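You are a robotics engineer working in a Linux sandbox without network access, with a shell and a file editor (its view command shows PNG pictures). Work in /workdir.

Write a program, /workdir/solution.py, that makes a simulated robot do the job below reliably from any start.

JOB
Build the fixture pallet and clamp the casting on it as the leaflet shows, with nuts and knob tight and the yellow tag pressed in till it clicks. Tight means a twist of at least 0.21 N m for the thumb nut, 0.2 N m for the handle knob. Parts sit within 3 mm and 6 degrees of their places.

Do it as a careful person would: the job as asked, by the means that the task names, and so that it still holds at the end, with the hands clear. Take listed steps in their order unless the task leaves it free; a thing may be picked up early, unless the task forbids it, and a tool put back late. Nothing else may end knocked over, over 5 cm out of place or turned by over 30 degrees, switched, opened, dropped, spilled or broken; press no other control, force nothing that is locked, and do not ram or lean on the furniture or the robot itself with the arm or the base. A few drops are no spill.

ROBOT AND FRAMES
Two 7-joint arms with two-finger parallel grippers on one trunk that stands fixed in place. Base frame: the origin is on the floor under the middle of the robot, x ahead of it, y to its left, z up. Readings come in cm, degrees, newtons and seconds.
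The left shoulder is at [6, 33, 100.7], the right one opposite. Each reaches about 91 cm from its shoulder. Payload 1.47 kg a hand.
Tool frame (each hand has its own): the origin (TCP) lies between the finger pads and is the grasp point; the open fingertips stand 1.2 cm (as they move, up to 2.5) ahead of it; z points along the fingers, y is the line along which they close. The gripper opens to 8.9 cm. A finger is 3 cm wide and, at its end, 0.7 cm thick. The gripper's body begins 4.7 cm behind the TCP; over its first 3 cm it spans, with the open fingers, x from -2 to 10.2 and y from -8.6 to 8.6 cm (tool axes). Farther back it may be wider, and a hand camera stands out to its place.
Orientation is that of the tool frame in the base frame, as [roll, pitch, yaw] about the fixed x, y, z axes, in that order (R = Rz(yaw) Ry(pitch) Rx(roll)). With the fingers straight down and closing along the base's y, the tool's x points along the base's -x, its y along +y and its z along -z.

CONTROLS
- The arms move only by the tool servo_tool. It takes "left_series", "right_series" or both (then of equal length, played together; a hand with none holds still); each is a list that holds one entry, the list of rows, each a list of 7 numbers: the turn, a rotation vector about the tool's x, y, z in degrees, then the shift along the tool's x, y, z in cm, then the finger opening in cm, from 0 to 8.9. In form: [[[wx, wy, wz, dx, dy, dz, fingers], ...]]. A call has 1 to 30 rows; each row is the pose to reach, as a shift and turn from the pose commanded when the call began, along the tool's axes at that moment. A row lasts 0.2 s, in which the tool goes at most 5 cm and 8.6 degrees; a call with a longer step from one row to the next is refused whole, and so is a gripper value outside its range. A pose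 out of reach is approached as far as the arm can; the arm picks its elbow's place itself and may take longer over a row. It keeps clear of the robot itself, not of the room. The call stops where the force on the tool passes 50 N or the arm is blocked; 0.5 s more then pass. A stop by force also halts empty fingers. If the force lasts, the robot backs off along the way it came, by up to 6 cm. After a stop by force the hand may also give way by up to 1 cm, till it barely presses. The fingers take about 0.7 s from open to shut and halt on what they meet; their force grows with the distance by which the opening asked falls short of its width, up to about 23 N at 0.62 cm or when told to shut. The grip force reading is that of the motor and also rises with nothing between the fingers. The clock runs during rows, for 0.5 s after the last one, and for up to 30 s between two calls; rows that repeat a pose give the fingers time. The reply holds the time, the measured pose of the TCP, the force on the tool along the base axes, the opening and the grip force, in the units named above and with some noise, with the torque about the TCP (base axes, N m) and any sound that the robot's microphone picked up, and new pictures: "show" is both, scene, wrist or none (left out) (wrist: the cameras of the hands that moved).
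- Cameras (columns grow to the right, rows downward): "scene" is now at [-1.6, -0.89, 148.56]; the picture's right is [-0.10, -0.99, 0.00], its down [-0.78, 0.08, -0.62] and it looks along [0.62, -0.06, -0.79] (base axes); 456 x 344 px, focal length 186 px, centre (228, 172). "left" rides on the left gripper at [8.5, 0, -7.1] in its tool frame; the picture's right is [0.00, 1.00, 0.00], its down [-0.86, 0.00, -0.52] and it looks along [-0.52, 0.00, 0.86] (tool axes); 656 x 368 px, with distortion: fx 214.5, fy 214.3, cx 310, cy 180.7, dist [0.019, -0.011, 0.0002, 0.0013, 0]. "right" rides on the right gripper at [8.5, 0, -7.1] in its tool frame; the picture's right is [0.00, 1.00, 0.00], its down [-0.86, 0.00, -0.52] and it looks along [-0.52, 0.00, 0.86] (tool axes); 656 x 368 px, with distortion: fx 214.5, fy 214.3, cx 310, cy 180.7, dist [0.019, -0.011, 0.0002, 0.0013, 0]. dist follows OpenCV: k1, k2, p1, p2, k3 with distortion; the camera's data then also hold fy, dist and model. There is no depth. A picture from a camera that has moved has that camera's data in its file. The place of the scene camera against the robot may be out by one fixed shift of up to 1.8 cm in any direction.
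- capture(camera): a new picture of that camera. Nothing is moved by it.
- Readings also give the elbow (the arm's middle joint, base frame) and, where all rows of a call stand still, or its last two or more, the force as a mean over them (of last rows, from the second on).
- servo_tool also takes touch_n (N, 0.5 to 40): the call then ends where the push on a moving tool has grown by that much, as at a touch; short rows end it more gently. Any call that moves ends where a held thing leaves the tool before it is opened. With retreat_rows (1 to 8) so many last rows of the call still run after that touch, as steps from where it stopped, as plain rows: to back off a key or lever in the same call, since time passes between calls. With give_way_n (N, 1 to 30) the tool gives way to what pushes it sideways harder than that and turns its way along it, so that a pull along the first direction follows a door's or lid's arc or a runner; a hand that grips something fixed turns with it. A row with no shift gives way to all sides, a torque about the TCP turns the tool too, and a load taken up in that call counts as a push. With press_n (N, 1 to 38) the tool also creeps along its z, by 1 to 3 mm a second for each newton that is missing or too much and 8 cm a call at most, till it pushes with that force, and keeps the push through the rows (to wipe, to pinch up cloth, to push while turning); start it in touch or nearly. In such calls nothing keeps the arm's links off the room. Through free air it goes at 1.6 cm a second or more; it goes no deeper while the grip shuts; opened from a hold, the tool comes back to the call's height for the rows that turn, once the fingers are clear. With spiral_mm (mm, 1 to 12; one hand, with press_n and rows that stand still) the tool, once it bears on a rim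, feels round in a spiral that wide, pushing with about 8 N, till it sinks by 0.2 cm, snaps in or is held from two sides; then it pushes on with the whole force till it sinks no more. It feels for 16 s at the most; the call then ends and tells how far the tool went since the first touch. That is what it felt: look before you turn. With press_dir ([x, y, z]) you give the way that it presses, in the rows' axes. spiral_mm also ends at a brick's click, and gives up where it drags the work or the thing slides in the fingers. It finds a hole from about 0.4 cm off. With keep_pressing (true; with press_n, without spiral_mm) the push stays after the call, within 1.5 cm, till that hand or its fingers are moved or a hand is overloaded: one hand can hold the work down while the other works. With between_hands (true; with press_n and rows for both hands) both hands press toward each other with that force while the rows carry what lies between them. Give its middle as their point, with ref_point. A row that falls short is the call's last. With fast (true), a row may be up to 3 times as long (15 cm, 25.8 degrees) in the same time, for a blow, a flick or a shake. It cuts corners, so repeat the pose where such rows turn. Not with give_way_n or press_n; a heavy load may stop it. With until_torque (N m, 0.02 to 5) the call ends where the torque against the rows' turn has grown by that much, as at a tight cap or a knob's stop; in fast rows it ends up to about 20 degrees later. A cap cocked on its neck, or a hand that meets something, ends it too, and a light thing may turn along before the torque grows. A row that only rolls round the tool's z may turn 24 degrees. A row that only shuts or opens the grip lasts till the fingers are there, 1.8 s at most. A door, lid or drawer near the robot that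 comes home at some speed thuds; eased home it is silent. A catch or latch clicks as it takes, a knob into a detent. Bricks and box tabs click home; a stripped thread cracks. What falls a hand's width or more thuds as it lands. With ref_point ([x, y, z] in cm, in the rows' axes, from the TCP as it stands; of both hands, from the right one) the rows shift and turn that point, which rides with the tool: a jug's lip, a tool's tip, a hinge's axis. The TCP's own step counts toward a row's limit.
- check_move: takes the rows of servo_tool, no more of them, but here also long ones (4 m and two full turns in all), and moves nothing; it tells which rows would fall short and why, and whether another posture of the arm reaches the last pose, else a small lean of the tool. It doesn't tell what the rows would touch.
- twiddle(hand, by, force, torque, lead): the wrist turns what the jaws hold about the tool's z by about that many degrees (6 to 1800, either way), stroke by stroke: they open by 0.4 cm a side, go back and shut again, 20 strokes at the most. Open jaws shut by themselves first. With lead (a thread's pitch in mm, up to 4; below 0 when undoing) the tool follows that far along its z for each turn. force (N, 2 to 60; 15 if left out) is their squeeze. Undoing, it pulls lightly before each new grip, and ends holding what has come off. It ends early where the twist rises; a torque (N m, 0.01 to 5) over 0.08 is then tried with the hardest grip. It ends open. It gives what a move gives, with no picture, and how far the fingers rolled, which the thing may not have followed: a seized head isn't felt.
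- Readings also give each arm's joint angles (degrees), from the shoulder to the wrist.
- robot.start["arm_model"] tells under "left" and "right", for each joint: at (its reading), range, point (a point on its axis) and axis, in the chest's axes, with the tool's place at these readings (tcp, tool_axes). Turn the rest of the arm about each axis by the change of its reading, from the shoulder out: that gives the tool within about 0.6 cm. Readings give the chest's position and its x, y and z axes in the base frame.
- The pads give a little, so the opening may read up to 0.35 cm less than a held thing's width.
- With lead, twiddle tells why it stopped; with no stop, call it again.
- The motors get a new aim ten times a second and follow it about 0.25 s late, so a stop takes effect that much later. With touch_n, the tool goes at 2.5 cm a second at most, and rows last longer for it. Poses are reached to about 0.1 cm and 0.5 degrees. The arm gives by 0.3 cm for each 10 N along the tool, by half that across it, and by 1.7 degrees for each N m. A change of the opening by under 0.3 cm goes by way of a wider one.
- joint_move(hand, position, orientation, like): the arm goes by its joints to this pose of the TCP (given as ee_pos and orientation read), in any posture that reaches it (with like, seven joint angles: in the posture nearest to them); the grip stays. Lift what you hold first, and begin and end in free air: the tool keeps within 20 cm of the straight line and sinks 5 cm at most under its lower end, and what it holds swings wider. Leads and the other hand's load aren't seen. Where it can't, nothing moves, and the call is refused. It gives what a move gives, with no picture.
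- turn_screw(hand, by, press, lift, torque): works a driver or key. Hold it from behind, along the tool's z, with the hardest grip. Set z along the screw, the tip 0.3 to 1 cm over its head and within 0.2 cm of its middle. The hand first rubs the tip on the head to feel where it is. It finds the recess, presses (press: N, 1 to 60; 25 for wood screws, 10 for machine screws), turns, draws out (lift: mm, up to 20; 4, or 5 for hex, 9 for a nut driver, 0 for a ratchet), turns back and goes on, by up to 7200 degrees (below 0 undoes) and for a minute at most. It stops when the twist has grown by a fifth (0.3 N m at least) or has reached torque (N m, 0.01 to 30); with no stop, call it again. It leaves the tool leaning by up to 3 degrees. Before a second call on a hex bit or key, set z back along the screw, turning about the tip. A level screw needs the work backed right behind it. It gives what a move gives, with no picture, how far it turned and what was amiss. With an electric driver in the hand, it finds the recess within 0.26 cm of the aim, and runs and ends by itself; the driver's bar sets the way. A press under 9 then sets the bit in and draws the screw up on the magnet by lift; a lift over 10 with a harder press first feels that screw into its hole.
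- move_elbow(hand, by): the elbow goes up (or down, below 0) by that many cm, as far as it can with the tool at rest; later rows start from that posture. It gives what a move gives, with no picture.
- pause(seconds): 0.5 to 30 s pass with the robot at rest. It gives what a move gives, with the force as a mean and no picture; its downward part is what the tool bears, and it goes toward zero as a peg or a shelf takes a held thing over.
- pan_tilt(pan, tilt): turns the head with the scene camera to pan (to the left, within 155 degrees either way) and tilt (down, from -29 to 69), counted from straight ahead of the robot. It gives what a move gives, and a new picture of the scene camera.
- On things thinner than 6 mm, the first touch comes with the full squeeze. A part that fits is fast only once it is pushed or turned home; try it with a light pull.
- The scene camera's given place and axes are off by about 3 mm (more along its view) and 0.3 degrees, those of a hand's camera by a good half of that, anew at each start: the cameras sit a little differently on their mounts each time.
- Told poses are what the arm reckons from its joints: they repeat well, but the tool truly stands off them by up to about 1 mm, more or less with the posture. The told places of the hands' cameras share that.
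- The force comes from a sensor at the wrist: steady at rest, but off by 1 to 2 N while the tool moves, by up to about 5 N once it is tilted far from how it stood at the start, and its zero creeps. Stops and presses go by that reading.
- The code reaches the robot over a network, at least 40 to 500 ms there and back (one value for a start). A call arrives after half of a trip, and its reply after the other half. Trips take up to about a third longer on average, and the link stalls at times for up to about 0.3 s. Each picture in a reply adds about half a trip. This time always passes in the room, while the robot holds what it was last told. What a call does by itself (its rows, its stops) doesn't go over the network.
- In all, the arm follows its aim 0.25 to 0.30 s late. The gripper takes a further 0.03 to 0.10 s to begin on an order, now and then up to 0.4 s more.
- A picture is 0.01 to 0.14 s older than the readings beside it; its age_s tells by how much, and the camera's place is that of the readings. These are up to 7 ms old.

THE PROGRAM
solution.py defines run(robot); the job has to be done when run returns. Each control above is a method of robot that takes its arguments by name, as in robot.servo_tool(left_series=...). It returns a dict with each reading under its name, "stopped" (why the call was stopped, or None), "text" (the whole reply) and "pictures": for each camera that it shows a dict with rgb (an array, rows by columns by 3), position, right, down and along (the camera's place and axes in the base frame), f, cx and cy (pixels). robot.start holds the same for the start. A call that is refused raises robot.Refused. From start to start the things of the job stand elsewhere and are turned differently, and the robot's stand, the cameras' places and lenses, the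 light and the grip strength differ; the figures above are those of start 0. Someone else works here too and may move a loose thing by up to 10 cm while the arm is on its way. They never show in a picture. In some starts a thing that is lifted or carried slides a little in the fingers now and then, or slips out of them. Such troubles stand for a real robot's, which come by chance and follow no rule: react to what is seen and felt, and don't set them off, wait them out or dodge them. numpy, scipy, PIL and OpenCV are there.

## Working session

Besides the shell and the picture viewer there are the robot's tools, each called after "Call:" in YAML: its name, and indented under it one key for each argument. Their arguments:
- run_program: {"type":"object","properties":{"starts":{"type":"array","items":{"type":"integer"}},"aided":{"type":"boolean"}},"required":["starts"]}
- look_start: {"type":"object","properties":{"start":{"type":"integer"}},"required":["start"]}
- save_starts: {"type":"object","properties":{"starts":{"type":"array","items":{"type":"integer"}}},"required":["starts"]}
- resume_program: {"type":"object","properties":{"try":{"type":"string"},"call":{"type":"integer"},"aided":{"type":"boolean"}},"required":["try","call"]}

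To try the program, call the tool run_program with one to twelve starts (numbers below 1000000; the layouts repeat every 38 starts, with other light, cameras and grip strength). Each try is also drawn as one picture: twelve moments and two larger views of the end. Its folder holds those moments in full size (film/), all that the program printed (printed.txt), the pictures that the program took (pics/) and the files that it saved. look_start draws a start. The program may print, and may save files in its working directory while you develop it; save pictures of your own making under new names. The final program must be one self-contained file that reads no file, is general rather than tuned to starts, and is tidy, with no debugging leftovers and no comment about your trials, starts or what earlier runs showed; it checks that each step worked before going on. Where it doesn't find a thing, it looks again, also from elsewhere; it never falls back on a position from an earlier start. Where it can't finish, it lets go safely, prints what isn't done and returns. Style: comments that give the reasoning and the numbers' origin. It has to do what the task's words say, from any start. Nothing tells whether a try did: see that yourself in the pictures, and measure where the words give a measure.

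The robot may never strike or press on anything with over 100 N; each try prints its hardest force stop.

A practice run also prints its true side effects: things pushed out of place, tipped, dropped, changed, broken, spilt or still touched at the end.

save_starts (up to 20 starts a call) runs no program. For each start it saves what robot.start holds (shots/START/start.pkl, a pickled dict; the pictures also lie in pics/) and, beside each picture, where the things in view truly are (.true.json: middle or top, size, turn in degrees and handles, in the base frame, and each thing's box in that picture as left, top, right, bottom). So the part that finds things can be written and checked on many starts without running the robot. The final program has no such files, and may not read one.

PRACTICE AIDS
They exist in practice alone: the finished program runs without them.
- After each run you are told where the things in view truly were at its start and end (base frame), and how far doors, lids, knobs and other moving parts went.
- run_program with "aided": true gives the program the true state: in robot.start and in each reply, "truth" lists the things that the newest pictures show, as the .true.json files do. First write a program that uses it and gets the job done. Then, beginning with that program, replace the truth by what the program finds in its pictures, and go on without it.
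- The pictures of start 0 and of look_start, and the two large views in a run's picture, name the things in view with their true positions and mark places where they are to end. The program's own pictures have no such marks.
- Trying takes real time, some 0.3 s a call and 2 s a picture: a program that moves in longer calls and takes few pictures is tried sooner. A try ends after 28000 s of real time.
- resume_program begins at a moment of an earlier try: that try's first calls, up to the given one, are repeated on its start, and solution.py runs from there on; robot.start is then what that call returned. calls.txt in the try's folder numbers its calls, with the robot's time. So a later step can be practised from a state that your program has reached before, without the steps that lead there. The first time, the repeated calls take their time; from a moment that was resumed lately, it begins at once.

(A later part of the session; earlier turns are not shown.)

```bash
cd /workdir; cat src/5_find.py
```

```text
# ---------------------------------------------------------------- the table and what lies on it

# The studs in the pallet's frame: x, y and the height of the tip over the plate.
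CENTRE_STUD, HANDLE_STUD = np.array([0, 0, 8.45]), np.array([-15.2, 0, 2.75])
CLAMP_STUDS = np.array([[9.5, 7.55, 11.55], [-9.5, -7.55, 11.55]])
DOWELS = np.array([[-15.2, 3.2, 0.9], [-15.2, -3.2, 0.9]])
TONGUE = -0.3           # the top of the pallet's tongue against the plate
CELL = 0.2              # of the height map

UPRIGHT, LYING, ON_SIDE, INVERTED = np.eye(3), turn(Y * 90), turn(X * 90), turn(X * 180)
PROPPED = turn(Y * 61)      # a nut or the tag on the rims of both its head and its stem
# How each part can rest: its axes, and the turn about the vertical after which it looks the same (0: any turn).
RESTS = {
    POST: [(UPRIGHT, 0), (LYING, 360), (INVERTED, 0)],
    TAG: [(UPRIGHT, 0), (INVERTED, 0), (LYING, 360), (PROPPED, 360)],
    DATUM: [(UPRIGHT, 0), (LYING, 360)],
    PILLAR: [(UPRIGHT, 0), (LYING, 180)],
    SPIGOT: [(UPRIGHT, 0), (INVERTED, 0)],
    NUT: [(UPRIGHT, 0), (LYING, 360), (INVERTED, 0), (PROPPED, 360)],
    BLOCK: [(UPRIGHT, 180), (ON_SIDE, 180)],
    KNOB: [(UPRIGHT, 0), (INVERTED, 0), (LYING, 360)],
    SLEEVE: [(UPRIGHT, 0), (LYING, 180)],
    CASTING: [(UPRIGHT, 36)],
    FINGER: [(UPRIGHT, 360), (ON_SIDE, 360)],
    WASHER: [(UPRIGHT, 0)],
}


# The merit that a part usually exceeds when it is fitted in the right attitude.
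SURE = {POST: 0.5, TAG: 0.55, DATUM: 0.5, PILLAR: 0.7, SPIGOT: 0.65, NUT: 0.58, BLOCK: 0.6, KNOB: 0.42, SLEEVE: 0.55,
        CASTING: 0.65, FINGER: 0.62, WASHER: 0.7}
INVENTORY = [POST] * 4 + [NUT] * 3 + [SLEEVE, FINGER, WASHER] * 2 + [TAG, DATUM, PILLAR, SPIGOT, BLOCK, KNOB, CASTING]


class Thing:
    def __init__(self, shape, T=None, merit=0.0):
        self.shape, self.pose, self.merit = shape, T, merit
        self.leaning = self.perched = False     # on an edge; part of the way down its bush or stud
        self.checked = self.moved = self.placed = False

    @property
    def place(self):
        return self.pose[:3, 3]


class World:
    """What is known of the table: the pallet, the rack, the leaflet and the parts."""

    def __init__(self, pallet):
        self.pallet, self.rack, self.leaflet = pallet, None, None
        self.things = [Thing(shape) for shape in INVENTORY]
        self.blanks = []        # (shape, place) where a closer look showed no such part

    def on_pallet(self, point):
        return apply(self.pallet, [point])[0]

    def others(self, thing=None):
        return [other for other in self.things if other.pose is not None and other is not thing]

    def loose(self, shape=None):
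        return [thing for thing in self.things if not thing.placed and shape in (None, thing.shape)]

    def on_rack(self, places):
        return apply(self.rack, np.pad(places, ((0, 0), (0, 1))))

    def on_table(self, points, margin=0):
        """The table runs from 24.5 before the pallet's middle and 60 to either side; the leaflet closes it off."""
        x, y, _ = np.moveaxis(apply(inverse(self.pallet), points), -1, 0)
        inside = (x > margin - 24.5) & (x < 32) & (abs(y) < 60 - margin)
        if self.leaflet is not None:
            q = apply(inverse(self.leaflet), points)
            inside &= (q[..., 2] > margin) | (abs(q[..., 1]) > 23.5 + margin)
        return inside

    def floor(self, points, shape=None):
        """The height of the table, rack, pallet or casting that a part of that shape would rest on at points."""
        x, y, _ = np.moveaxis(apply(inverse(self.pallet), points), -1, 0)
        height = np.where((abs(x) < 12.5) & (abs(y) < 8.75), PLATE,
                          np.where((abs(x + 15) < 2.7) & (abs(y) < 4.6), PLATE + TONGUE, TABLE))
        if self.rack is not None:
            q = apply(inverse(self.rack), points)
            height = np.where((abs(q[..., 0]) < 15.5) & (abs(q[..., 1]) < 13.5), TABLE + 1.6, height)
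        casting = self.things[-1]
        if casting.pose is not None and shape is not CASTING:
            inside = np.linalg.norm(points[..., :2] - casting.place[:2], axis=-1) < 9.1
            height = np.where(inside, casting.place[2] - 1.2, height)
        return height

    def gap(self, shape, poses):
        """How far the part hangs over what is under it (below 0: sinks in). Stems and washers may be in the rack."""
        inner = apply(poses, shape.surface * (0.9, 0.9, 1))     # a hair's overlap with an edge bears nothing
        gap = (apply(poses, shape.surface)[..., 2] - self.floor(inner, shape)).min(-1)
        if self.rack is not None:
            local = apply(inverse(self.rack), poses[:, :3, 3])[:, None, :2]
            upright = poses[:, 2, 2] > 0.97
            if shape in (POST, TAG, DATUM):
                gap += (shape.solids[0][1] - shape.low) * (upright & (np.linalg.norm(local - RACK_HOLES, axis=2).min(1) < 0.6))
            if shape is WASHER:     # the pins have a collar 0.8 high
                gap -= 0.8 * (np.linalg.norm(local - RACK_PINS, axis=2).min(1) < 0.6)
        return gap

    def settled(self, shape, poses):
        return pose(poses[:, :3, 3] - np.outer(self.gap(shape, poses), Z), poses[:, :3, :3])

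    def find_rack(self, views):
        places = grid(span(-25, 25, 2), span(-55, 55, 2), [TABLE + 0.8 - PLATE])
        poses = self.pallet @ pose(places)
        start = poses[match(RACK, poses, views, 3, 4)[1].argmax()]
        start, _ = fit(RACK, start, views, (2, 2, 0, 0, 0, 5))
        self.rack, score = fit(RACK, start, views, (0.4, 0.4, 0, 0, 0, 1.5))
        if score < 0.25:
            self.rack = None
        return self.rack is not None

    def find_leaflet(self, views, scene):
        """It stands behind the pallet, leaning back by 30 degrees; the head sees all of it, the hands its foot."""
        sheet = spin(Y, -60) @ pose((15.9, 0, 0))
        starts = grid(span(12, 34, 1), span(-36, 36, 1.5), span(-20, 20, 4))
        poses = self.pallet @ pose(np.c_[starts[:, :2], np.full(len(starts), TABLE - PLATE)],
                                   turn(np.outer(starts[:, 2], Z))) @ sheet
        best = poses[np.argsort(-merit(LEAFLET, poses, [scene], 1.5, 2))[:200]]
        start = best[merit(LEAFLET, best, views + [scene], 3, 2).argmax()]
        self.leaflet, score = fit(LEAFLET, start, views + [scene], (1, 1.2, 0, 0, 0, 3), rounds=9)
        return score

    def studs(self):
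        return apply(self.pallet, np.vstack([CENTRE_STUD, HANDLE_STUD, CLAMP_STUDS, DOWELS]))

    def heights(self, without=(), also=()):
        """A map of the top of everything; cell (i, j) lies at x = i CELL, y = j CELL - 100."""
        top = np.full((int(130 / CELL), int(200 / CELL)), TABLE, np.float32)

        def cover(points, height):
            outline = cv2.convexHull(np.round((points[:, 1::-1] + (100, 0)) / CELL).astype(np.int32))
            x, y, w, h = cv2.boundingRect(outline)
            patch = top[max(y, 0):y + h, max(x, 0):x + w]
            mask = np.zeros(patch.shape, np.uint8)
            if mask.size:
                cv2.fillConvexPoly(mask, outline - np.int32([max(x, 0), max(y, 0)]), 1)
                patch[mask > 0] = np.maximum(patch[mask > 0], height)

        cover(apply(self.pallet, grid((-12.5, 12.5), (-8.75, 8.75), [0])), PLATE)
        cover(apply(self.pallet, grid((-17.7, 0), (-4.6, 4.6), [0])), PLATE + TONGUE)
        cover(apply(self.pallet, grid((0, 14.3), (-5.5, 5.5), [0])), TABLE + 1.8)      # the base under it
        for sign in (1, -1):        # what stands on the neighbouring tables
            cover(apply(self.pallet, grid((-25, 50), (70 * sign, 80 * sign), [0])), TABLE + 22)
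        for x, y, z in self.studs():
            cover(circle(0.4, 0, 8, x, y), z)
        if self.rack is not None:
            cover(apply(self.rack, grid((-15.5, 15.5), (-13.5, 13.5), [0])), TABLE + 1.6)
            for x, y in RACK_PINS:
                cover(apply(self.rack, circle(0.4, 0, 8, x, y)), TABLE + (2.9 if x < 0 else 5.0))
        if self.leaflet is not None:
            for up in span(-15.5, 15.5, 1.0):       # in strips, with 0.5 to spare and the stand behind
                strip = apply(self.leaflet, grid([up], (-21.5, 21.5), [0.5]))
                cover(np.vstack([strip, strip + 12 * unit(self.leaflet[:3, 0] * (1, 1, 0))]), strip[0, 2] + 0.9)
        for thing in self.things + list(also):
            if thing.pose is None or thing in without:
                continue
            if thing.shape is CASTING:
                for a in range(0, 360, 6):
                    for inner, height in ((9.0, 1.7), (8.0, -0.4)):     # the wall thickens towards the floor
                        cover(apply(thing.pose @ spin(Z, a), grid((inner, 10.1), (-0.6, 0.6), [0])), thing.place[2] + height)
                for x, y, _ in LUGS:
                    cover(apply(thing.pose, circle(0.65, 1.7, 8, x, y)), thing.place[2] + 1.7)
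                cover(apply(thing.pose, circle(9.1, 0, 40)), thing.place[2] - 1.2)
                cover(apply(thing.pose, circle(4.75, 0, 24)), thing.place[2] - 0.8)
                continue
            for size, low, high in thing.shape.solids + ([(0.87, 1, 2.7)] if thing.shape.ball else []):
                points = apply(thing.pose, grid((-size[0], size[0]), (-size[1], size[1]), (low, high)) if np.ndim(size)
                               else np.vstack([circle(size, low, 16), circle(size, high, 16)]))
                cover(points, points[:, 2].max())
        return top

    def hide(self, views, others):
        """Marks in the views what the tall ones among the other parts cover."""
        bodies = [apply(thing.pose, thing.shape.surface[::3]) for thing in others if thing.shape is not CASTING]
        bodies = [points for points in bodies if points[:, 2].max() > TABLE + 4]
        for view in views:
            view.hide(bodies)

    def possible(self, shape, poses, others):
        """Which poses lie on the table and clear of the studs, of the other parts and of the rack's and pallet's sides."""
        points = apply(poses, shape.inside[::2])
        clear = self.on_table(poses[:, None, :3, 3]) & (points[..., 2] > self.floor(points, shape) - 0.1)
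        for other in others:
            if np.linalg.norm(poses[:, :3, 3] - other.place, axis=1).min() < shape.radius + other.shape.radius + 1:
                local = apply(inverse(other.pose), points)
                clear &= ~other.shape.holds(local, 0.15)
                if other.shape is CASTING:      # something may have fallen into it, but not into its wall
                    clear &= (abs(np.hypot(local[..., 0], local[..., 1]) - 9.6) > 1.3) | (local[..., 2] < -3)
        pins = self.studs()[:4, :2]
        if self.rack is not None and shape not in (WASHER, SLEEVE):
            pins = np.vstack([pins, self.on_rack(RACK_PINS)[:, :2]])
        apart_by = np.linalg.norm(poses[:, None, :2, 3] - pins, axis=2).min(1)
        return clear.all(1) & ((apart_by > 0.9) | (poses[:, 2, 3] > PLATE + 3))

    def refine(self, shape, start, views, slack=0.4, leaning=False):
        """Fits a part near start: resting as it is there or, if leaning, in any attitude that touches the floor."""
        views = nearest(views, start[:3, 3])
        if not views:
            return start, -1.0
        swing = np.degrees(slack / shape.radius) * 1.2
        if leaning:
            return fit(shape, start, views, (slack, slack, slack, swing, swing, 0 if shape.round else swing),
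                       start[:3, :3], rounds=9, cost=lambda T: 0.4 * np.maximum(abs(self.gap(shape, T)) - 0.15, 0))
        still = shape.round and abs(start[2, 2]) > 0.99
        for _ in range(2):      # once more if it turns out to stand on something else
            T, score = fit(shape, start, views, (slack, slack, 0, 0, 0, 0 if still else swing))
            start = self.settled(shape, T[None])[0]
            if abs(start[2, 3] - T[2, 3]) < 0.1:
                return T, score
        return T, score - 0.1

    def polish(self, shape, start, views):
        """Like refine, from five starts: an edge is easily taken for its shadow's or for the next one of the part."""
        starts = pose(np.vstack([np.zeros(3), circle(0.6, 0, 4) @ turn(Z * bearing(start[:3, 0] + start[:3, 2])).T])) @ start
        return max((self.refine(shape, T, views, 0.25) for T in starts), key=lambda result: result[1])

    def sure(self, thing):
        """Whether a thing fits well, and is not a small one so near an edge that it may be leaning on it."""
        edge = np.ptp(self.floor(apply(thing.pose, thing.shape.surface * 1.35))) > 0.5
        return thing.merit > SURE[thing.shape] and not (edge and thing.shape in (NUT, TAG, FINGER))

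    def lean(self, thing, views):
        """Tries whether a part that fits poorly at rest fits better leaning, as against the rack's edge."""
        shape = thing.shape
        views = nearest(views, thing.place)
        poses = pose(thing.place + RANDOM.normal(0, 0.5, (2500, 3)), Rotation.random(2500, RANDOM).as_matrix())
        poses = self.settled(shape, poses)
        poses = poses[np.argsort(-merit(shape, poses, views, 1.5, 2))]
        starts = [thing.pose] + list(poses[:3])
        T, score = max((self.refine(shape, start, views, 0.3, True) for start in starts), key=lambda r: r[1])
        # Chance alone gains a little from a slight lean.
        if score > thing.merit + (0.15 if abs(T[2, :3] if shape is FINGER else T[2, 2]).max() > 0.97 else 0.05):
            thing.pose, thing.merit, thing.leaning = T, score - 0.05, True

    def search(self, shape, views, others, near=None, radius=14, rests=None, count=3):
        """Candidates for a part, best first, from a sweep over the ways it can rest at every free place."""
        step = 1.0 if shape is BLOCK else 0.6
        places = apply(self.pallet, grid(span(-25, 32, step), span(-60, 60, step), [TABLE - PLATE]))
        places = places[self.on_table(places) & (near is None or np.linalg.norm(places[:, :2] - near[:2], axis=1) < radius)]
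        places[:, 2] = self.floor(places, shape)
        found = []
        for axes, period in rests or RESTS[shape]:
            middles = places - Z * (shape.surface @ axes.T)[:, 2].min()
            if self.rack is not None and axes is UPRIGHT and shape in (WASHER, SLEEVE, POST, TAG, DATUM):
                fixtures = self.on_rack(RACK_PINS if shape in (WASHER, SLEEVE) else RACK_HOLES)
                middles = np.vstack([middles, self.settled(shape, pose(fixtures))[:, :3, 3]])
            yaws = np.arange(0, period, min(20, 50 / shape.radius)) if period and shape is not CASTING else [0]
            # Where every turn has to be tried, only the likelier places can be afforded.
            middles = middles[promising(shape, middles, views, 2000 if len(yaws) > 1 else None)]
            poses = pose(middles[:, None], turn(np.outer(yaws, Z)) @ axes).reshape(-1, 4, 4)
            poses = poses[self.possible(shape, poses, others)] if len(poses) else poses
            if not len(poses):
                continue
            poses = poses[np.argsort(-merit(shape, poses, views, 3, 4))[:1500]]
            poses = poses[np.argsort(-merit(shape, poses, views, 1.5, 2))]
            for _ in range(count):
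                if len(poses):
                    thing = Thing(shape, *self.refine(shape, poses[0], views))
                    if (period == 360 or shape in (NUT, TAG, KNOB)) and thing.merit > 0.2:
                        # the sweep is too coarse to tell the ends apart
                        other = Thing(shape, *self.refine(shape, end_for_end(shape, thing.pose), views))
                        thing = max(thing, other, key=lambda t: t.merit)
                    if 0.25 < thing.merit < SURE[shape] + 0.1:
                        thing = max(thing, Thing(shape, *self.polish(shape, thing.pose, views)), key=lambda t: t.merit)
                    thing.merit -= 0.15 * sum(s is shape and np.linalg.norm(p - thing.place) < 3 for s, p in self.blanks)
                    if self.possible(shape, thing.pose[None], others)[0]:
                        found.append(thing)
                    poses = poses[np.linalg.norm(poses[:, :2, 3] - poses[0, :2, 3], axis=1) > 1.5]
        return sorted(found, key=lambda thing: -thing.merit)

    def identify(self, wanted, views, near=None, radius=14):
        """Gives poses to the wanted things, as far as the views show them.

        Parts that are easily told go first, since each takes its place from the rest. Standing posts hide much,
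        so they come early; lying ones are hard to see and come late.
        """
        for thing in wanted:
            thing.pose, thing.merit, thing.checked, thing.perched = None, 0.0, False, False
        order = [CASTING], [BLOCK], [SPIGOT], [PILLAR], [SLEEVE], [WASHER], [DATUM], [POST], [FINGER], [NUT, TAG], [POST], [KNOB]
        for i, kinds in enumerate(order):
            early = kinds in order[i + 1:]
            group = [thing for thing in wanted if thing.shape in kinds and thing.pose is None]
            if not group:
                continue
            others = self.others()
            shapes = [shape for shape in kinds if any(thing.shape is shape for thing in group)]
            self.hide(views, others)
            found = []
            for stage in ['upright'] + ([] if early else ['fallen', 'leaning']):
                for shape in shapes:
                    rests = RESTS[shape][:1] if stage == 'upright' else RESTS[shape][1:]
                    if stage != 'leaning' and rests:
                        found += self.search(shape, views, others, near, radius, rests, len(group) + 2)
                if stage == 'leaning':
                    for thing in apart(found)[:len(group) + 1]:
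                        if thing.shape in (PILLAR, FINGER, NUT, TAG, WASHER, DATUM) and thing.merit > -0.1 and not self.sure(thing):
                            for twin in [Thing(shape, thing.pose, -1.0) for shape in shapes if shape is not thing.shape] + [thing]:
                                self.lean(twin, views)
                                found.append(twin)
                best = apart(found, [thing.shape for thing in group])
                if sum(map(self.sure, best)) == len(group):
                    break
            for thing in group:
                mine = next((t for t in best if t.shape is thing.shape and t.merit > (0.9 if early else 0.45) * SURE[t.shape]), None)
                if mine:
                    best.remove(mine)
                    thing.pose, thing.merit, thing.leaning = mine.pose, mine.merit, mine.leaning


def apart(candidates, shapes=None):
    """The best candidates that don't overlap; with shapes, one for each entry at the most."""
    kept, shapes = [], shapes and list(shapes)
    for thing in sorted(candidates, key=lambda t: -t.merit / SURE[t.shape]):
        inside = apply(thing.pose, np.vstack([thing.shape.inside, [0, 0, 0]]))
        if (shapes is None or thing.shape in shapes) and \
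                not any(k.shape.holds(apply(inverse(k.pose), inside), 0.2).mean() > 0.2 for k in kept):
            kept.append(thing)
            if shapes is not None:
                shapes.remove(thing.shape)
    return kept


def end_for_end(shape, T):
    """The same part with its ends swapped; if it is lying, its main body stays where it is."""
    if shape.round and abs(T[2, 2]) > 0.99:
        return T @ spin(X, 180)
    middle = pose(Z * np.mean(shape.solids[0][1:]))
    body = T @ middle
    return pose(body[:3, 3], turn(Z * 180) @ body[:3, :3]) @ inverse(middle)


def nearest(views, place, count=4):
    return sorted((v for v in views if v.sees(place)[0]), key=lambda v: np.linalg.norm(v.eye - place))[:count]


def promising(shape, middles, views, count):
    """Indices of the middles that are worth a closer look: of the part's colour, with edges round about."""
    sums = np.zeros((3, len(middles)))
    for view in views:
        shown = np.flatnonzero(view.sees(middles))
        if len(shown):
            u, v, _ = view.project(middles[shown])
            sums[:, shown] += sample(view.around(shape.colour), u[None], v[None])[0].T
    colour, busy = sums[:2] / (sums[2] + 0.01)
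    if count is None and shape.colour in ('light', 'steel'):       # they have the table's colour
        return np.flatnonzero(sums[2] > 0.5)
    order = np.argsort(-busy * colour)[:count]
    return order[colour[order] > 0.2]
```

```bash
cd /workdir; cat src/6_arm.py
```

```text
# ---------------------------------------------------------------- the arms

SHOULDERS = {'left': np.array([6, 33, 100.7]), 'right': np.array([6, -33, 100.7])}
DOWN = np.diag([-1., 1., -1.])      # the tool pointing straight down
OPEN = 8.9
LAST_RESORT = 20    # the cost of a pose with the arm or the wrist almost straight, against about 1 for an awkward one
# Parked further in, the upper arm would have to pass through the vertical, where the shoulder joints wind up.
PARKED = {'left': pose((52, 62, 105), turn(Z * 180) @ DOWN), 'right': pose((52, -62, 105), turn(Z * 180) @ DOWN)}
RELAXED = [-32, 15, 0, 95, 0, 80, -32]      # about the joints there


class Mishap(Exception):
    """Something went wrong that looking again and another try may mend."""


def posture(side, T):
    """For tool poses, with the elbow up: the wrist's distance from the shoulder, its bend and its roll.

    The lengths are those of robot.start['arm_model']: upper arm 35.1, forearm 29.8 (cranked by 12.7 degrees),
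    and the tool 24.7 ahead of the wrist and 7.6 beside it.
    """
    z = T[..., :3, 2]
    flange = T[..., :3, 3] - 24.7 * z - SHOULDERS[side]
    beside = unit((flange + 20 * z) * (1, 1, 0))
    for _ in range(6):
        wrist = flange - 7.6 * beside
        distance = np.linalg.norm(wrist, axis=-1, keepdims=True)
        corner = np.arccos(np.clip((35.1 ** 2 + distance ** 2 - 29.8 ** 2) / (2 * 35.1 * distance), -1, 1))
        slope = np.arcsin(wrist[..., 2:] / distance) - corner - np.radians(12.7)
        forearm = unit(wrist * (1, 1, 0)) * np.cos(slope) + Z * np.sin(slope)
        beside = unit(forearm - np.sum(forearm * z, -1, keepdims=True) * z)
    # Where the wrist would have to bend backwards, the arm keeps it about straight and swings its elbow.
    forwards = unit(flange - np.sum(flange * z, -1, keepdims=True) * z)
    bent = np.sum(beside * forwards, -1) > 0
    beside = np.where(bent[..., None], beside, forwards)
    return (np.linalg.norm(flange - 7.6 * beside, axis=-1), angle(forearm, z) * bent,
            bearing(np.einsum('...i,...ij->...j', beside, T[..., :3, :3])))


def strain(side, T):
    """0 for easy tool poses, rising towards the stretched arm, the straight wrist and the roll's stops; inf beyond."""
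    distance, bend, roll = posture(side, T)
    behind = T[..., 0, 3] - 24.7 * T[..., 0, 2]      # how far the wrist stays from the trunk
    possible = (distance < 64) & (distance > 17) & (bend < 150) & (abs(roll) < 166) & (behind > 20)
    cost = 1.5 * ramp(distance, 58, 63) ** 2 + ramp(-bend, -38, -18) ** 2 + 0.5 * ramp(abs(roll), 130, 166) ** 2 \
        + ramp(-distance, -24, -17) + ramp(-behind, -26, -20) + LAST_RESORT * ((distance > 63) | (bend < 18))
    return np.where(possible, cost, np.inf)


def reaching(side, place, lean, roll):
    """Tool axes that lean outwards from the shoulder; at a roll of 0 the camera is on the far side."""
    outwards = bearing(place - SHOULDERS[side])
    return turn(Z * outwards) @ turn(np.multiply.outer(lean, -Y)) @ turn(np.multiply.outer(np.add(roll, 180), Z)) @ DOWN


def raised(T, by):
    return pose(T[..., :3, 3] + np.multiply.outer(by, Z), T[..., :3, :3])


def difference(a, b):
    """The distance and the angle between poses."""
    cosine = (np.sum(a[..., :3, :3] * b[..., :3, :3], (-1, -2)) - 1) / 2
    return np.linalg.norm(a[..., :3, 3] - b[..., :3, 3], axis=-1), np.degrees(np.arccos(np.clip(cosine, -1, 1)))


def paced(waypoints, step=4.5, swing=8.0, ease=True):
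    """One pose a row along the waypoints, at most step and swing apart; with ease it starts and ends slowly."""
    waypoints = np.array(waypoints)
    distance, turned = difference(waypoints[:-1], waypoints[1:])
    times = np.r_[0, np.cumsum(np.maximum(distance / step, turned / swing) + 1e-6)]
    shares = np.ones(int(np.ceil(times[-1] + (1.2 if ease and times[-1] > 0.4 else 0))))
    shares[[0, -1]] = 0.4 if ease else 1
    when = np.minimum(np.cumsum(shares) / shares.sum() * times[-1], times[-1])
    places = np.transpose([np.interp(when, times, waypoints[:, i, 3]) for i in range(3)])
    return pose(places, Slerp(times, Rotation.from_matrix(waypoints[:, :3, :3]))(when).as_matrix())


def follow(paths, **options):
    """Moves arms together, each along its poses, in as few calls as the limits on rows allow."""
    length = max(map(len, paths.values()))
    paths = {arm: np.concatenate([path, path[[-1] * (length - len(path))]]) for arm, path in paths.items()}
    show, done = options.pop('show', 'none'), 0
    while done < length:
        rows = {arm: arm.rows(path[done:done + 30]) for arm, path in paths.items()}
        # Towards half a turn, rotation vectors run faster than the tool turns.
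        steps = np.max([np.linalg.norm(np.diff(r[:, :3], axis=0), axis=1) for r in rows.values()], 0)
        count = 1 + np.argmax(np.r_[steps, 9] > 8.5)
        reply = next(iter(paths)).robot.servo_tool(
            **{arm.side + '_series': [r[:count].tolist()] for arm, r in rows.items()},
            show=show if done + count == length else 'none', **options)
        short = 'out of reach' in reply['text']
        for arm, path in paths.items():
            arm.read(reply)
            if not (reply['stopped'] or short):
                arm.aim = path[done + count - 1]
            elif 'touch_n' in options or 'until_torque' in options:     # the aim stays on the way, as far as the tool got
                way = paced([arm.aim, *path[done:done + count]], 0.02, 0.3, False)
                arm.aim = way[np.dot((1, 0.03), difference(way, arm.at)).argmin()]
            else:
                arm.aim = arm.at
        if reply['stopped'] or short:
            break
        done += count
    return reply


class Arm:
    """at is the tool's measured pose and aim the pose last asked for; they differ where the tool bears on something."""

    def __init__(self, robot, side, sounds):
        self.robot, self.side, self.sounds = robot, side, sounds
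        self.mount, self.error = np.eye(4), np.zeros(3)     # from the calibration
        self.opening = OPEN
        self.held = self.hold = self.width = None           # the thing in the hand, its pose in the tool frame, the gap
        self.read(robot.start)
        self.aim = self.at

    def read(self, reply):
        place, orientation, self.force, self.torque, self.gap, self.joints = (
            np.array(reply[f'{self.side}_{name}'], float)
            for name in ('ee_pos', 'orientation', 'force', 'torque', 'finger_gap', 'joint angles'))
        self.at = pose(place - self.error, Rotation.from_euler('xyz', orientation, degrees=True).as_matrix())
        self.roll = self.joints[6] if self.side == 'left' else -self.joints[6]
        self.reply = reply
        self.sounds += re.findall('snap|pop', ' '.join(re.findall('^heard.*', reply['text'], re.MULTILINE)))

    def rows(self, poses):
        local = inverse(self.aim) @ poses
        return np.c_[turn_of(local[:, :3, :3]), local[:, :3, 3], np.full(len(poses), self.opening)]

    def view(self):
        """The picture of the last reply, or a new one."""
        pictures = self.reply.get('pictures') or {}
        picture = pictures.get(self.side) or self.robot.capture(camera=self.side)['pictures'][self.side]
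        view = View(picture, self.mount, float(self.gap))
        view.told[:3, 3] -= self.error
        return view

    def way_to(self, goal):
        """Poses about 2 cm apart from here to goal, turning the way round that the wrist's stops allow."""
        ends = np.array([self.at, goal])
        leans = align(-Z, ends[:, :3, 2])
        yaws = bearing((turn(-leans) @ ends[:, :3, :3] @ DOWN)[:, :, 0])
        swept = np.diff(bearing(ends[:, :3, 3] - SHOULDERS[self.side]))[0] + posture(self.side, goal)[2] - self.roll
        yaws[1] = yaws[0] + swept + wrap(yaws[1] - yaws[0] - swept)
        t = np.linspace(0, 1, 2 + int(max(difference(*ends)[0] / 2, abs(yaws[1] - yaws[0]) / 6, difference(*ends)[1] / 4)))
        mix = np.c_[1 - t, t]
        return pose(mix @ ends[:, :3, 3], turn(mix @ leans) @ turn(np.outer(mix @ yaws, Z)) @ DOWN)

    def line(self, goal, step=3.0, swing=8.0, **options):
        """Straight to goal, starting from the pose last asked for. Tells whether it was stopped."""
        return bool(follow({self: paced([self.aim, goal], step, swing, 'touch_n' not in options)}, **options)['stopped'])

    def settle(self, goal):
        """In free air: brings the measured pose to goal. The servo scatters by 0.06 cm, so finer tries gain nothing."""
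        for within in (0.05, 0.14, 0.2):
            distance, turned = difference(self.at, goal)
            self.aim = self.at
            if distance < within and turned < 7 * within:
                return
            if self.line(goal, 1.5, 4.0):
                raise Mishap(f'the {self.side} hand met something')
        if difference(self.at, goal)[0] > 0.25:
            raise Mishap(f'the {self.side} arm does not get there')

    def grip(self, opening, **options):
        self.opening = opening
        follow({self: np.array([self.aim])}, **options)

    def lower(self, height, force=5, rim=-np.inf):
        """Lowers the tool to that height or till it bears on something; returns how far above the height it stays.

        A stop comes 0.25 s late, so it goes slowly at the end and about the height of a rim that it may meet.
        The moving sensor gives false touches, and a chamfer first feels like a stop. So it goes on, from where it
        was pushed aside to, for as long as it gains depth.
        """
        for tries in range(8):
            before, heights = self.at[2, 3], [self.aim[2, 3]]
            while len(heights) < 2 or heights[-1] > height:
                step = min(0.5, max(0.25, heights[-1] - height - 0.4), max(0.12, abs(heights[-1] - rim) - 0.35))
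                heights.append(max(heights[-1] - step, height - 0.08))
            place = (self.at if tries else self.aim)[:2, 3]
            stopped = follow({self: pose([(*place, z) for z in heights[1:]], self.aim[:3, :3])}, touch_n=force)['stopped']
            if not stopped or self.at[2, 3] < height + 0.1 or before - self.at[2, 3] < 0.06:
                break
        return self.at[2, 3] - height

    def feel_round(self):
        """Presses down in a spiral. Tells whether the held part found its hole or stud, or was already held by it."""
        reply = follow({self: np.array([self.aim] * 2)}, press_n=6, spiral_mm=3, press_dir=(-self.aim[2, :3]).tolist())
        self.aim = self.at
        return 'it sank and bears again' in reply['text']

    def twist(self, middle):
        """The torque on the tool about the vertical through middle, in N m."""
        return self.torque[2] + np.cross((self.at[:3, 3] - middle) / 100, self.force)[2]

    def relax(self):
        """From the parked pose, back to the relaxed posture; it stays as it is if the way there is barred."""
        with contextlib.suppress(self.robot.Refused):
            self.read(self.robot.joint_move(hand=self.side, position=PARKED[self.side][:3, 3].tolist(),
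                                            orientation=[180, 0, 0], like=RELAXED))
            self.aim = self.at

    def swivel(self, middle, degrees, sink=0.0, pace=24.0, **options):
        """Turns the tool clockwise about the vertical through middle. Returns how far it got, and whether it was stopped."""
        start = self.aim
        if angle(start[:3, 2], -Z) < 0.7 and np.linalg.norm((start[:3, 3] - middle)[:2]) < 0.02 and not sink:
            # Rows that only roll may be three times as long as others.
            angles, roll = np.linspace(0, degrees, 1 + int(np.ceil(abs(degrees) / pace)))[1:], self.roll
            rows = [[0, 0, float(a), 0, 0, 0, self.opening] for a in angles]
            self.read(self.robot.servo_tool(**{self.side + '_series': [rows]}, **options))
            turned = roll - self.roll if self.reply['stopped'] else degrees
            self.aim = start @ spin(Z, turned)
        else:
            shares = np.linspace(0, 1, 1 + int(np.ceil(abs(degrees) / min(pace, 8))))[1:]
            path = pose(middle - np.outer(shares, sink * Z)) @ spin(Z, -degrees * shares) @ pose(-middle) @ start
            follow({self: path}, **options)
            turned = degrees * shares[difference(path, self.aim)[1].argmin()]
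        return turned, bool(self.reply['stopped'])
```

```bash
cd /workdir; cat src/7_plan.py
```

```text
# ---------------------------------------------------------------- ways to hold and move a part

RIM = spin(Z, 18) @ pose((9.55, 0, 0)) @ spin(Z, -90)      # the casting's wall midway between two lugs, y pointing out
# Where the pads may press: a frame whose y is the closing line, the width there, the stretch along its z, and
# what a hold off the middle costs.
HANDLES = {
    POST: [(pose(), 2.1, -1.7, 3.3)],
    TAG: [(pose(), 2.4, -0.25, 0.85)],
    DATUM: [(pose(), 1.8, -1.6, -0.1)],
    PILLAR: [(pose(), 3.55, -2.3, 2.3)],
    SPIGOT: [(pose(), 3.4, 0.25, 1.45), (pose(), 7.9, -1.45, -0.3)],
    NUT: [(pose(), 2.75, -0.2, 0.8)],
    BLOCK: [(pose(), 4.8, -1.1, 1.1)],
    KNOB: [(pose(), 2.7, -0.2, 1.15)],
    SLEEVE: [(pose(), 1.8, -4.45, 4.45)],
    CASTING: [(RIM, 1.6, -0.6, 1.7), (RIM @ spin(Z, 180), 1.6, -0.6, 1.7)],
    FINGER: [(spin(Z, a), 1.8, -0.5, 0.5) for a in (0, 180)]
    + [(spin(Z, a) @ pose((x, 0, 0)), 4.8, -0.5, 0.5, 2 * abs(x)) for a in (90, 270) for x in (-0.6, 0, 0.6)],
    WASHER: [(pose(), 2.3, -0.25, 0.25)],
}
REVERSIBLE = (PILLAR, SLEEVE, WASHER, FINGER, BLOCK)       # the same either way up
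SAGGING = RIM @ spin(X, -17) @ inverse(RIM)     # the casting hangs down by about 17 degrees from a grip on its rim
CLEARANCE = 0.35    # between each open pad and the part, at the least; twice that where there is room
SLIDE = 3.5         # how far a part may slide down between the pads and still be held
HOP = 2.5           # what it costs to put a part down and grip it anew, against a cost of about 1 for an awkward pose
SIDES = list(SHOULDERS)


@functools.cache
def hand_points(width, opening, step=2.6):
    """Points on the hand as it closes from opening to width: on the pads' edges, and step apart on the rest."""
    boxes = np.array([gripper_boxes(opening), gripper_boxes(width)])
    boxes = np.stack([boxes[:, :, 0].min(0), boxes[:, :, 1].max(0)], 1)
    pads = [p[(np.isclose(p, low) | np.isclose(p, high)).sum(1) > 1]
            for low, high in boxes[[0, 1, 2, 5, 6, 7]] for p in [box_points(low, high, 0.8)]]
    rest = [box_points(low, high, step * (1.3 if high[2] < -14 else 1)) for low, high in boxes[[3, 4, *range(8, len(boxes))]]]
    return [np.vstack(points).astype(np.float32) for points in (pads, rest)]


@functools.cache
def grips(shape):
    """All useful tool poses in the part's frame, with the width gripped and a cost that falls as the hold gets firmer.

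    The tool may be pitched about the closing line, and the pads may sit off the middle to get by a neighbour.
    """
    poses, widths, costs = [], [], []
    for frame, width, low, high, *extra in HANDLES[shape]:
        tip, half = fingertip(width), (high - low) / 2
        pitches = [0] if shape is CASTING else np.arange(-90, 91, 15) if shape in REVERSIBLE else np.arange(-180, 180, 15)
        asides = [0] if shape is CASTING else np.arange(-3, 4) * 0.6 if half > 2 else np.arange(-2, 3) * 0.5
        pitch, aside, depth = grid(pitches, asides, np.arange(min(0.1, 1.5 - half), max(1.4, half), 0.3 if half > 1 else 0.2)).T
        T = pose(Z * (low + half), turn(np.outer(pitch, Y)) @ DOWN) @ pose(np.c_[aside, 0 * aside, depth - tip])
        x, _, z = np.moveaxis(apply(inverse(T), np.outer(span(low, high, 0.05), Z)), -1, 0)
        inward = np.minimum.reduce([tip - z, 4.3 - tip + z, 1.6 - abs(x), 0.7 * (1.2 + tip - z - abs(x))])
        touching, safely = ((inward > margin).mean(1) * 2 * half for margin in (0.05, 0.4))
        T = frame @ T
        free = ~shape.holds(apply(T, np.vstack(hand_points(width + 0.5, width + 0.5))), 0.1).any(1)
        good = (touching >= min(1.3 * half, 1.6)) & (free | (shape is CASTING))
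        poses += list(T[good])
        widths += [width] * good.sum()
        firmness = np.minimum((touching + safely) / 2 / min(2 * half, 3.4), 1)
        costs += list((2.4 * (1 - firmness) ** 1.5 + 0.35 * abs(aside) + sum(extra))[good])
    return np.array(poses), np.array(widths), np.array(costs)


def variants(shape, T):
    """The poses in which the part looks the same as at T. For a tilted round part one of them has its y level."""
    if shape.round:
        level = np.cross(Z, T[:3, 2]) if abs(T[2, 2]) < 0.9999 else np.cross(T[:3, 2], X)
        T = pose(T[:3, 3], np.transpose([np.cross(unit(level), T[:3, 2]), unit(level), T[:3, 2]]))
    poses = T @ spin(Z, np.arange(0, 360, 15 if shape.round else RESTS[shape][0][1]))
    return np.concatenate([poses, poses @ spin(X, 180)]) if shape in REVERSIBLE else poses


class Obstacles:
    """A height map. What clears it at a pose also clears it all the way straight up."""

    def __init__(self, heights):
        self.heights, self.widened = heights, {}

    def top(self, points, width):
        """The highest thing within width of each point."""
        if width not in self.widened:
            disc = cv2.getStructuringElement(cv2.MORPH_ELLIPSE, (2 * round(width / CELL) + 1,) * 2)
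            self.widened[width] = cv2.dilate(self.heights, disc).ravel()
        i, j = (points[..., 0] / CELL + 0.5).astype(np.int32), (points[..., 1] / CELL + 100 / CELL + 0.5).astype(np.int32)
        return self.widened[width].take(i * self.heights.shape[1] + j, mode='clip')

    def room(self, tools, points, width):
        points = apply(tools.astype(np.float32), points)
        return (points[..., 2] - self.top(points, width)).min(-1)

    def cost(self, tools, width):
        """0 where the hand has room to spare, more where it is tight, inf where it would touch."""
        cost = np.zeros(len(tools))
        pads, coarse = hand_points(width, width + 2 * CLEARANCE)
        fine = hand_points(width, width + 2 * CLEARANCE, 1.3)[1]
        # The room asked for sideways also bridges the gaps between the points.
        for few, spare, many, beside, below in ((pads, 0.8, pads, 0.2, 0.12), (coarse, 2.0, fine, 0.6, 0.4)):
            for chunk in np.array_split(np.flatnonzero(np.isfinite(cost)), len(cost) // 1000 + 1):
                tight = chunk[self.room(tools[chunk], few, spare) < below + 0.08]
                cost[tight] += np.where(self.room(tools[tight], few, beside) < below, np.inf, 0.4)
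                tight = tight[np.isfinite(cost[tight])] if many is not few else tight[:0]
                cost[tight[self.room(tools[tight], many, beside) < below]] = np.inf
        return cost

    def admit(self, tool, width, opening):
        pads, rest = hand_points(width, opening, 1.3)
        return self.room(tool[None], pads, 0.2)[0] > 0.12 and self.room(tool[None], rest, 0.6)[0] > 0.4

    def lifts(self, tools, opening, load=None):
        """By how much each pose has to rise for the hand and its load to travel freely.

        That is 2 cm clear all round, and always over a standing sleeve, in case something was moved unseen.
        """
        points = apply(tools, np.vstack(hand_points(opening, opening)))
        if load is not None:
            points = np.concatenate([points, apply(tools, load) - (SLIDE - 2) * Z], 1)
        return np.maximum(np.maximum(self.top(points, 2.4), TABLE + 9) + 2 - points[..., 2], 0).max(-1)


def handling(shape, poses, obstacles, lift, usable=True):
    """What it costs [arm, pose, grip] to have the hand on a part at each of the poses, and lift higher up."""
    holds, widths, _ = grips(shape)
    upright, askew = -poses[:, 2, :3] @ holds[:, :3, 2].T, abs(poses[:, 2, :3] @ holds[:, :3, 1].T)
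    # The hand comes straight down with a finger on either side, so the closing line has to be about level.
    p, g = np.nonzero((upright > np.cos(np.radians(62))) & (askew < 0.36) & usable)
    tools = poses[p] @ holds[g]
    cost = np.array([np.maximum(strain(side, tools), strain(side, raised(tools, lift))) for side in SIDES])
    cost += 0.7 * (angle(tools[:, :3, 2], -Z) / 45) ** 1.5 + 3 * askew[p, g]
    for width in set(widths):
        some = np.flatnonzero(np.isfinite(cost).any(0) & (widths[g] == width))
        cost[:, some] += obstacles.cost(tools[some], width)
    table = np.full((2, len(poses), len(holds)), np.inf, np.float32)
    table[:, p, g] = cost
    return table


def room_to_turn(table):
    """For a table over a round part's variants: through how many of them each hold can go on clockwise."""
    free = table < LAST_RESORT
    return np.cumprod([np.roll(free, k, 1) for k in range(table.shape[1])], 0).sum(0) - 1


def touching(points, obstacles, arms):
    """The best way to have the shut fingertips on the points, one after another: its cost, the arm and the first pose."""
    leans = np.vstack([np.zeros(3)] + [circle(lean, 0, 8) for lean in (15, 30, 45)])
    axes = (turn(leans)[:, None] @ turn(np.outer(np.arange(0, 360, 30), Z)) @ DOWN).reshape(-1, 3, 3)
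    corners = apply(pose(axes=axes), grid((-1.2, 1.2), (-0.7, 0.7), [fingertip(0)]))
    lowest = corners[..., 2:] < corners[..., 2:].min(1, keepdims=True) + 0.1
    tools = pose(points[:, None] - (corners * lowest).sum(1) / lowest.sum(1), axes)
    cost = np.mean([obstacles.cost(T, 0) + np.array([strain(side, T) for side in SIDES]) for T in tools], 0) \
        + angle(axes[:, :, 2], -Z) / 30 + [np.dot((1 / 100, 1 / 300), difference(tools[0], arms[side].at)) for side in SIDES]
    k, i = np.unravel_index(cost.argmin(), cost.shape)
    return cost.min(), arms[SIDES[k]], tools[0, i]


class Plan:
    """One pick and place: which hand takes which thing how, and where it puts it."""

    def __init__(self, cost, thing, side, start, grip, goal, final):
        holds, widths, _ = grips(thing.shape)
        self.cost, self.thing, self.side, self.goal, self.final = cost, thing, side, goal, final
        self.grasp, self.hold, self.width = start @ holds[grip], inverse(holds[grip]), widths[grip]


class Planner:
    """Finds the cheapest way to bring a part to its step's seat, if need be by way of free spots where it is gripped anew.

    Without a step, the part only has to get out of the way.
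    """

    def __init__(self, world, arms, shape, step=None):
        self.world, self.arms, self.shape, self.step = world, arms, shape, step
        self.holds, _, self.grip_costs = grips(shape)

    def at_start(self, thing, without=(), also=()):
        starts = variants(self.shape, thing.pose)
        table = handling(self.shape, starts, Obstacles(self.world.heights([thing, *without], also)), 12)
        for k, side in enumerate(SIDES):    # other things being equal, the hand stays as it is
            p, g = np.nonzero(np.isfinite(table[k]))
            distance, turned = difference(starts[p] @ self.holds[g], self.arms[side].at)
            table[k, p, g] += 0.3 * ramp(turned, 0, 60) + turned / 900 + distance / 300
        return starts, table + self.grip_costs

    def at_goal(self, without):
        step = self.step
        goals = variants(self.shape, raised(self.world.pallet @ step.seat, step.drop))
        # The casting is level only if the hand leans by as much as it sags.
        sag = SAGGING if self.shape is CASTING else np.eye(4)
        table = handling(self.shape, goals @ sag, Obstacles(self.world.heights(without)), step.lift)
        if step.screwed:     # the thread has to catch before the fingers can let go
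            room = room_to_turn(table)
            table += np.where(room < 4, np.inf, 1.5 * np.maximum(1 - room / 16, 0))
        return goals, table

    def direct(self, thing, starts, table, goals, at_goal):
        # A part that was found leaning may sit askew in the fingers, so it had better be laid down once.
        total = table + at_goal.min(1, keepdims=True) + 2 * HOP * (thing.leaning and not thing.moved)
        k, p, g = np.unravel_index(total.argmin(), total.shape)
        return Plan(total.min(), thing, SIDES[k], starts[p], g, goals[at_goal[k, :, g].argmin()], True)

    def spots(self, thing, count=7):
        """Free level places for the part, spread out, that are easy for both arms."""
        world, obstacles = self.world, Obstacles(self.world.heights([thing]))
        places = apply(world.pallet, grid(span(-22, 15, 1.5), span(-50, 50, 1.5), [0]))
        places[:, 2] = world.floor(places)
        size = round(self.shape.radius + 0.8, 1)
        rims = places[:, None] + circle(size, 0, 8)
        good = world.on_table(places, size + 2) & (places[:, 2] < PLATE - 1) & (np.ptp(world.floor(rims), axis=1) < 0.1)
        good &= obstacles.top(places, size) < places[:, 2] + 0.1
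        if world.rack is not None:
            good &= np.linalg.norm(places[:, None, :2] - world.on_rack(RACK_HOLES)[:, :2], axis=2).min(1) > size + 0.5
        if self.step is None:       # it will stay for a while, so not where the hands have work
            for busy, radius in [(world.on_pallet((-4, 0, 0)), 22)] + ([] if thing.pose is None else [(thing.place, 10)]):
                good &= np.linalg.norm((places - busy)[:, :2], axis=1) > radius
        places = places[good]
        away = np.array([np.linalg.norm((places - shoulder)[:, :2], axis=1) for shoulder in SHOULDERS.values()])
        cost = ramp(away.max(0), 60, 90) * 3 + ramp(-away.min(0), -36, -24)
        cost += sum(0.4 * (obstacles.top(places, width) > places[:, 2] + rise) for width, rise in ((4, 0.5), (4, 2), (6, 2)))
        chosen = []
        while len(chosen) < count and np.isfinite(cost).any():
            chosen.append(places[cost.argmin()])
            cost[np.linalg.norm(places - chosen[-1], axis=1) < 7] = np.inf
        return chosen, obstacles

    def roundabout(self, thing, starts, table, to_go):
        """The first move of the best way with up to two stops. to_go is the cost [arm, grip] at the seat."""
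        shape, grip_costs = self.shape, self.grip_costs
        spots, obstacles = self.spots(thing)
        tilted = (abs(thing.pose[2, 2]) if shape in REVERSIBLE else thing.pose[2, 2]) < 0.8
        rests = [turn(Z * yaw) @ axes for axes, period in RESTS[shape] for yaw in range(0, period or 1, 45)
                 if axes is UPRIGHT or axes is not PROPPED and (tilted or shape in (POST, DATUM, SLEEVE))]
        # When an upturned nut or tag is laid on its side, a corner of the pads gets to the table a little before it.
        early = {NUT: 0.55, TAG: 0.75}.get(shape, 0) * (thing.pose[2, 2] < -0.8)
        stops = [variants(shape, raised(pose(spot, axes), early * (abs(axes[2, 2]) < 0.1) - (shape.surface @ axes.T)[:, 2].min()))
                 for spot in spots for axes in rests]
        if not stops or not np.isfinite(table).any():
            return Plan(np.inf, thing, SIDES[0], starts[0], 0, None, False)
        # To save time, only the firmer ones of the grips are tried: of those at the start, at the seat and in between.
        usable = grip_costs <= np.median(grip_costs) + 0.3
        for costs in table.min((0, 1)), to_go.min(0) + grip_costs:
            good = np.flatnonzero(costs < costs.min() + 5)
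            usable[good[np.argsort(grip_costs[good])[:150]]] = True
        at_stops = handling(shape, np.concatenate(stops), obstacles, 12, usable).reshape(2, len(stops), len(starts), -1)
        best = at_stops.min(2)
        # Standing on a thin stem is shaky.
        extra = HOP + np.array([1.5 * (shape in (POST, DATUM) and stop[0, 2, 2] > 0.9) for stop in stops])
        values = extra + (best + (to_go + grip_costs)[:, None]).min((0, 2)) if self.step else extra
        onward = (best + values[:, None]).min(1)
        values = np.minimum(values, extra + (best + (onward + grip_costs)[:, None]).min((0, 2)))
        onward = best + values[:, None]
        total = table + onward.min(1, keepdims=True)
        k, p, g = np.unravel_index(total.argmin(), total.shape)
        stop = onward[k, :, g].argmin()
        return Plan(total.min(), thing, SIDES[k], starts[p], g, stops[stop][at_stops[k, stop, :, g].argmin()], False)

    def best(self, things):
        starts = [(thing, *self.at_start(thing)) for thing in things]
        plans, to_go = [], np.zeros((2, len(self.holds)))
        if self.step:
            goals, at_goal = self.at_goal(things if len(things) == 1 else ())
            plans, to_go = [self.direct(*start, goals, at_goal) for start in starts], at_goal.min(1)
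        if min([plan.cost for plan in plans] + [np.inf]) > HOP + 2:
            plans += [self.roundabout(*start, to_go) for start in starts]
        return min(plans, key=lambda plan: plan.cost)

    def in_the_way(self, things):
        """The loose neighbours that make the things hard to grip, the worst first."""
        blame = []
        for thing in things:
            near = [other for other in self.world.others(thing) if not other.placed and other.shape is not CASTING
                    and np.linalg.norm(other.place - thing.place) < 25]

            def cost(without):
                return min(self.at_start(thing, without)[1].min(), 2 * LAST_RESORT)

            now, freed = cost([]), cost(near)
            if freed < now - HOP:
                # What is gained if it goes, and what is lost if it is the only one that stays.
                blame += [(now - cost([other]) + cost(set(near) - {other}) - freed, other) for other in near]
        return [other for gain, other in sorted(blame, key=lambda pair: -pair[0]) if gain > HOP]

    def drags(self, thing):
        """Ways to slide a low thing to where it can be gripped, by the shut fingertips on its top.

        Each is a cost, the thing, the arm, the tool's pose on the thing, and the shift.
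        """
        world, obstacles = self.world, Obstacles(self.world.heights([thing]))
        inside, floor = apply(thing.pose, self.shape.inside), world.floor(thing.place)
        top = apply(thing.pose, self.shape.surface)[:, 2].max()
        for shift in np.vstack([circle(length, 0, 16) for length in (3, 6, 9)]) if top < floor + 3.7 else []:
            way, there = inside + np.linspace(0, shift, 12)[:, None], Thing(self.shape, pose(shift) @ thing.pose)
            if (obstacles.top(way, 0) < way[..., 2]).all() and world.on_table(there.place, 3) and world.floor(there.place) == floor:
                point = np.r_[thing.place[:2], min(top, 2 * thing.place[2] - floor)] + 0.4 * unit(shift)
                cost, arm, tool = touching(np.linspace(point, point + shift, 3), obstacles, self.arms)
                if cost < LAST_RESORT:
                    yield cost + self.at_start(there, [thing])[1].min() + np.linalg.norm(shift) / 10, thing, arm, tool, shift
```

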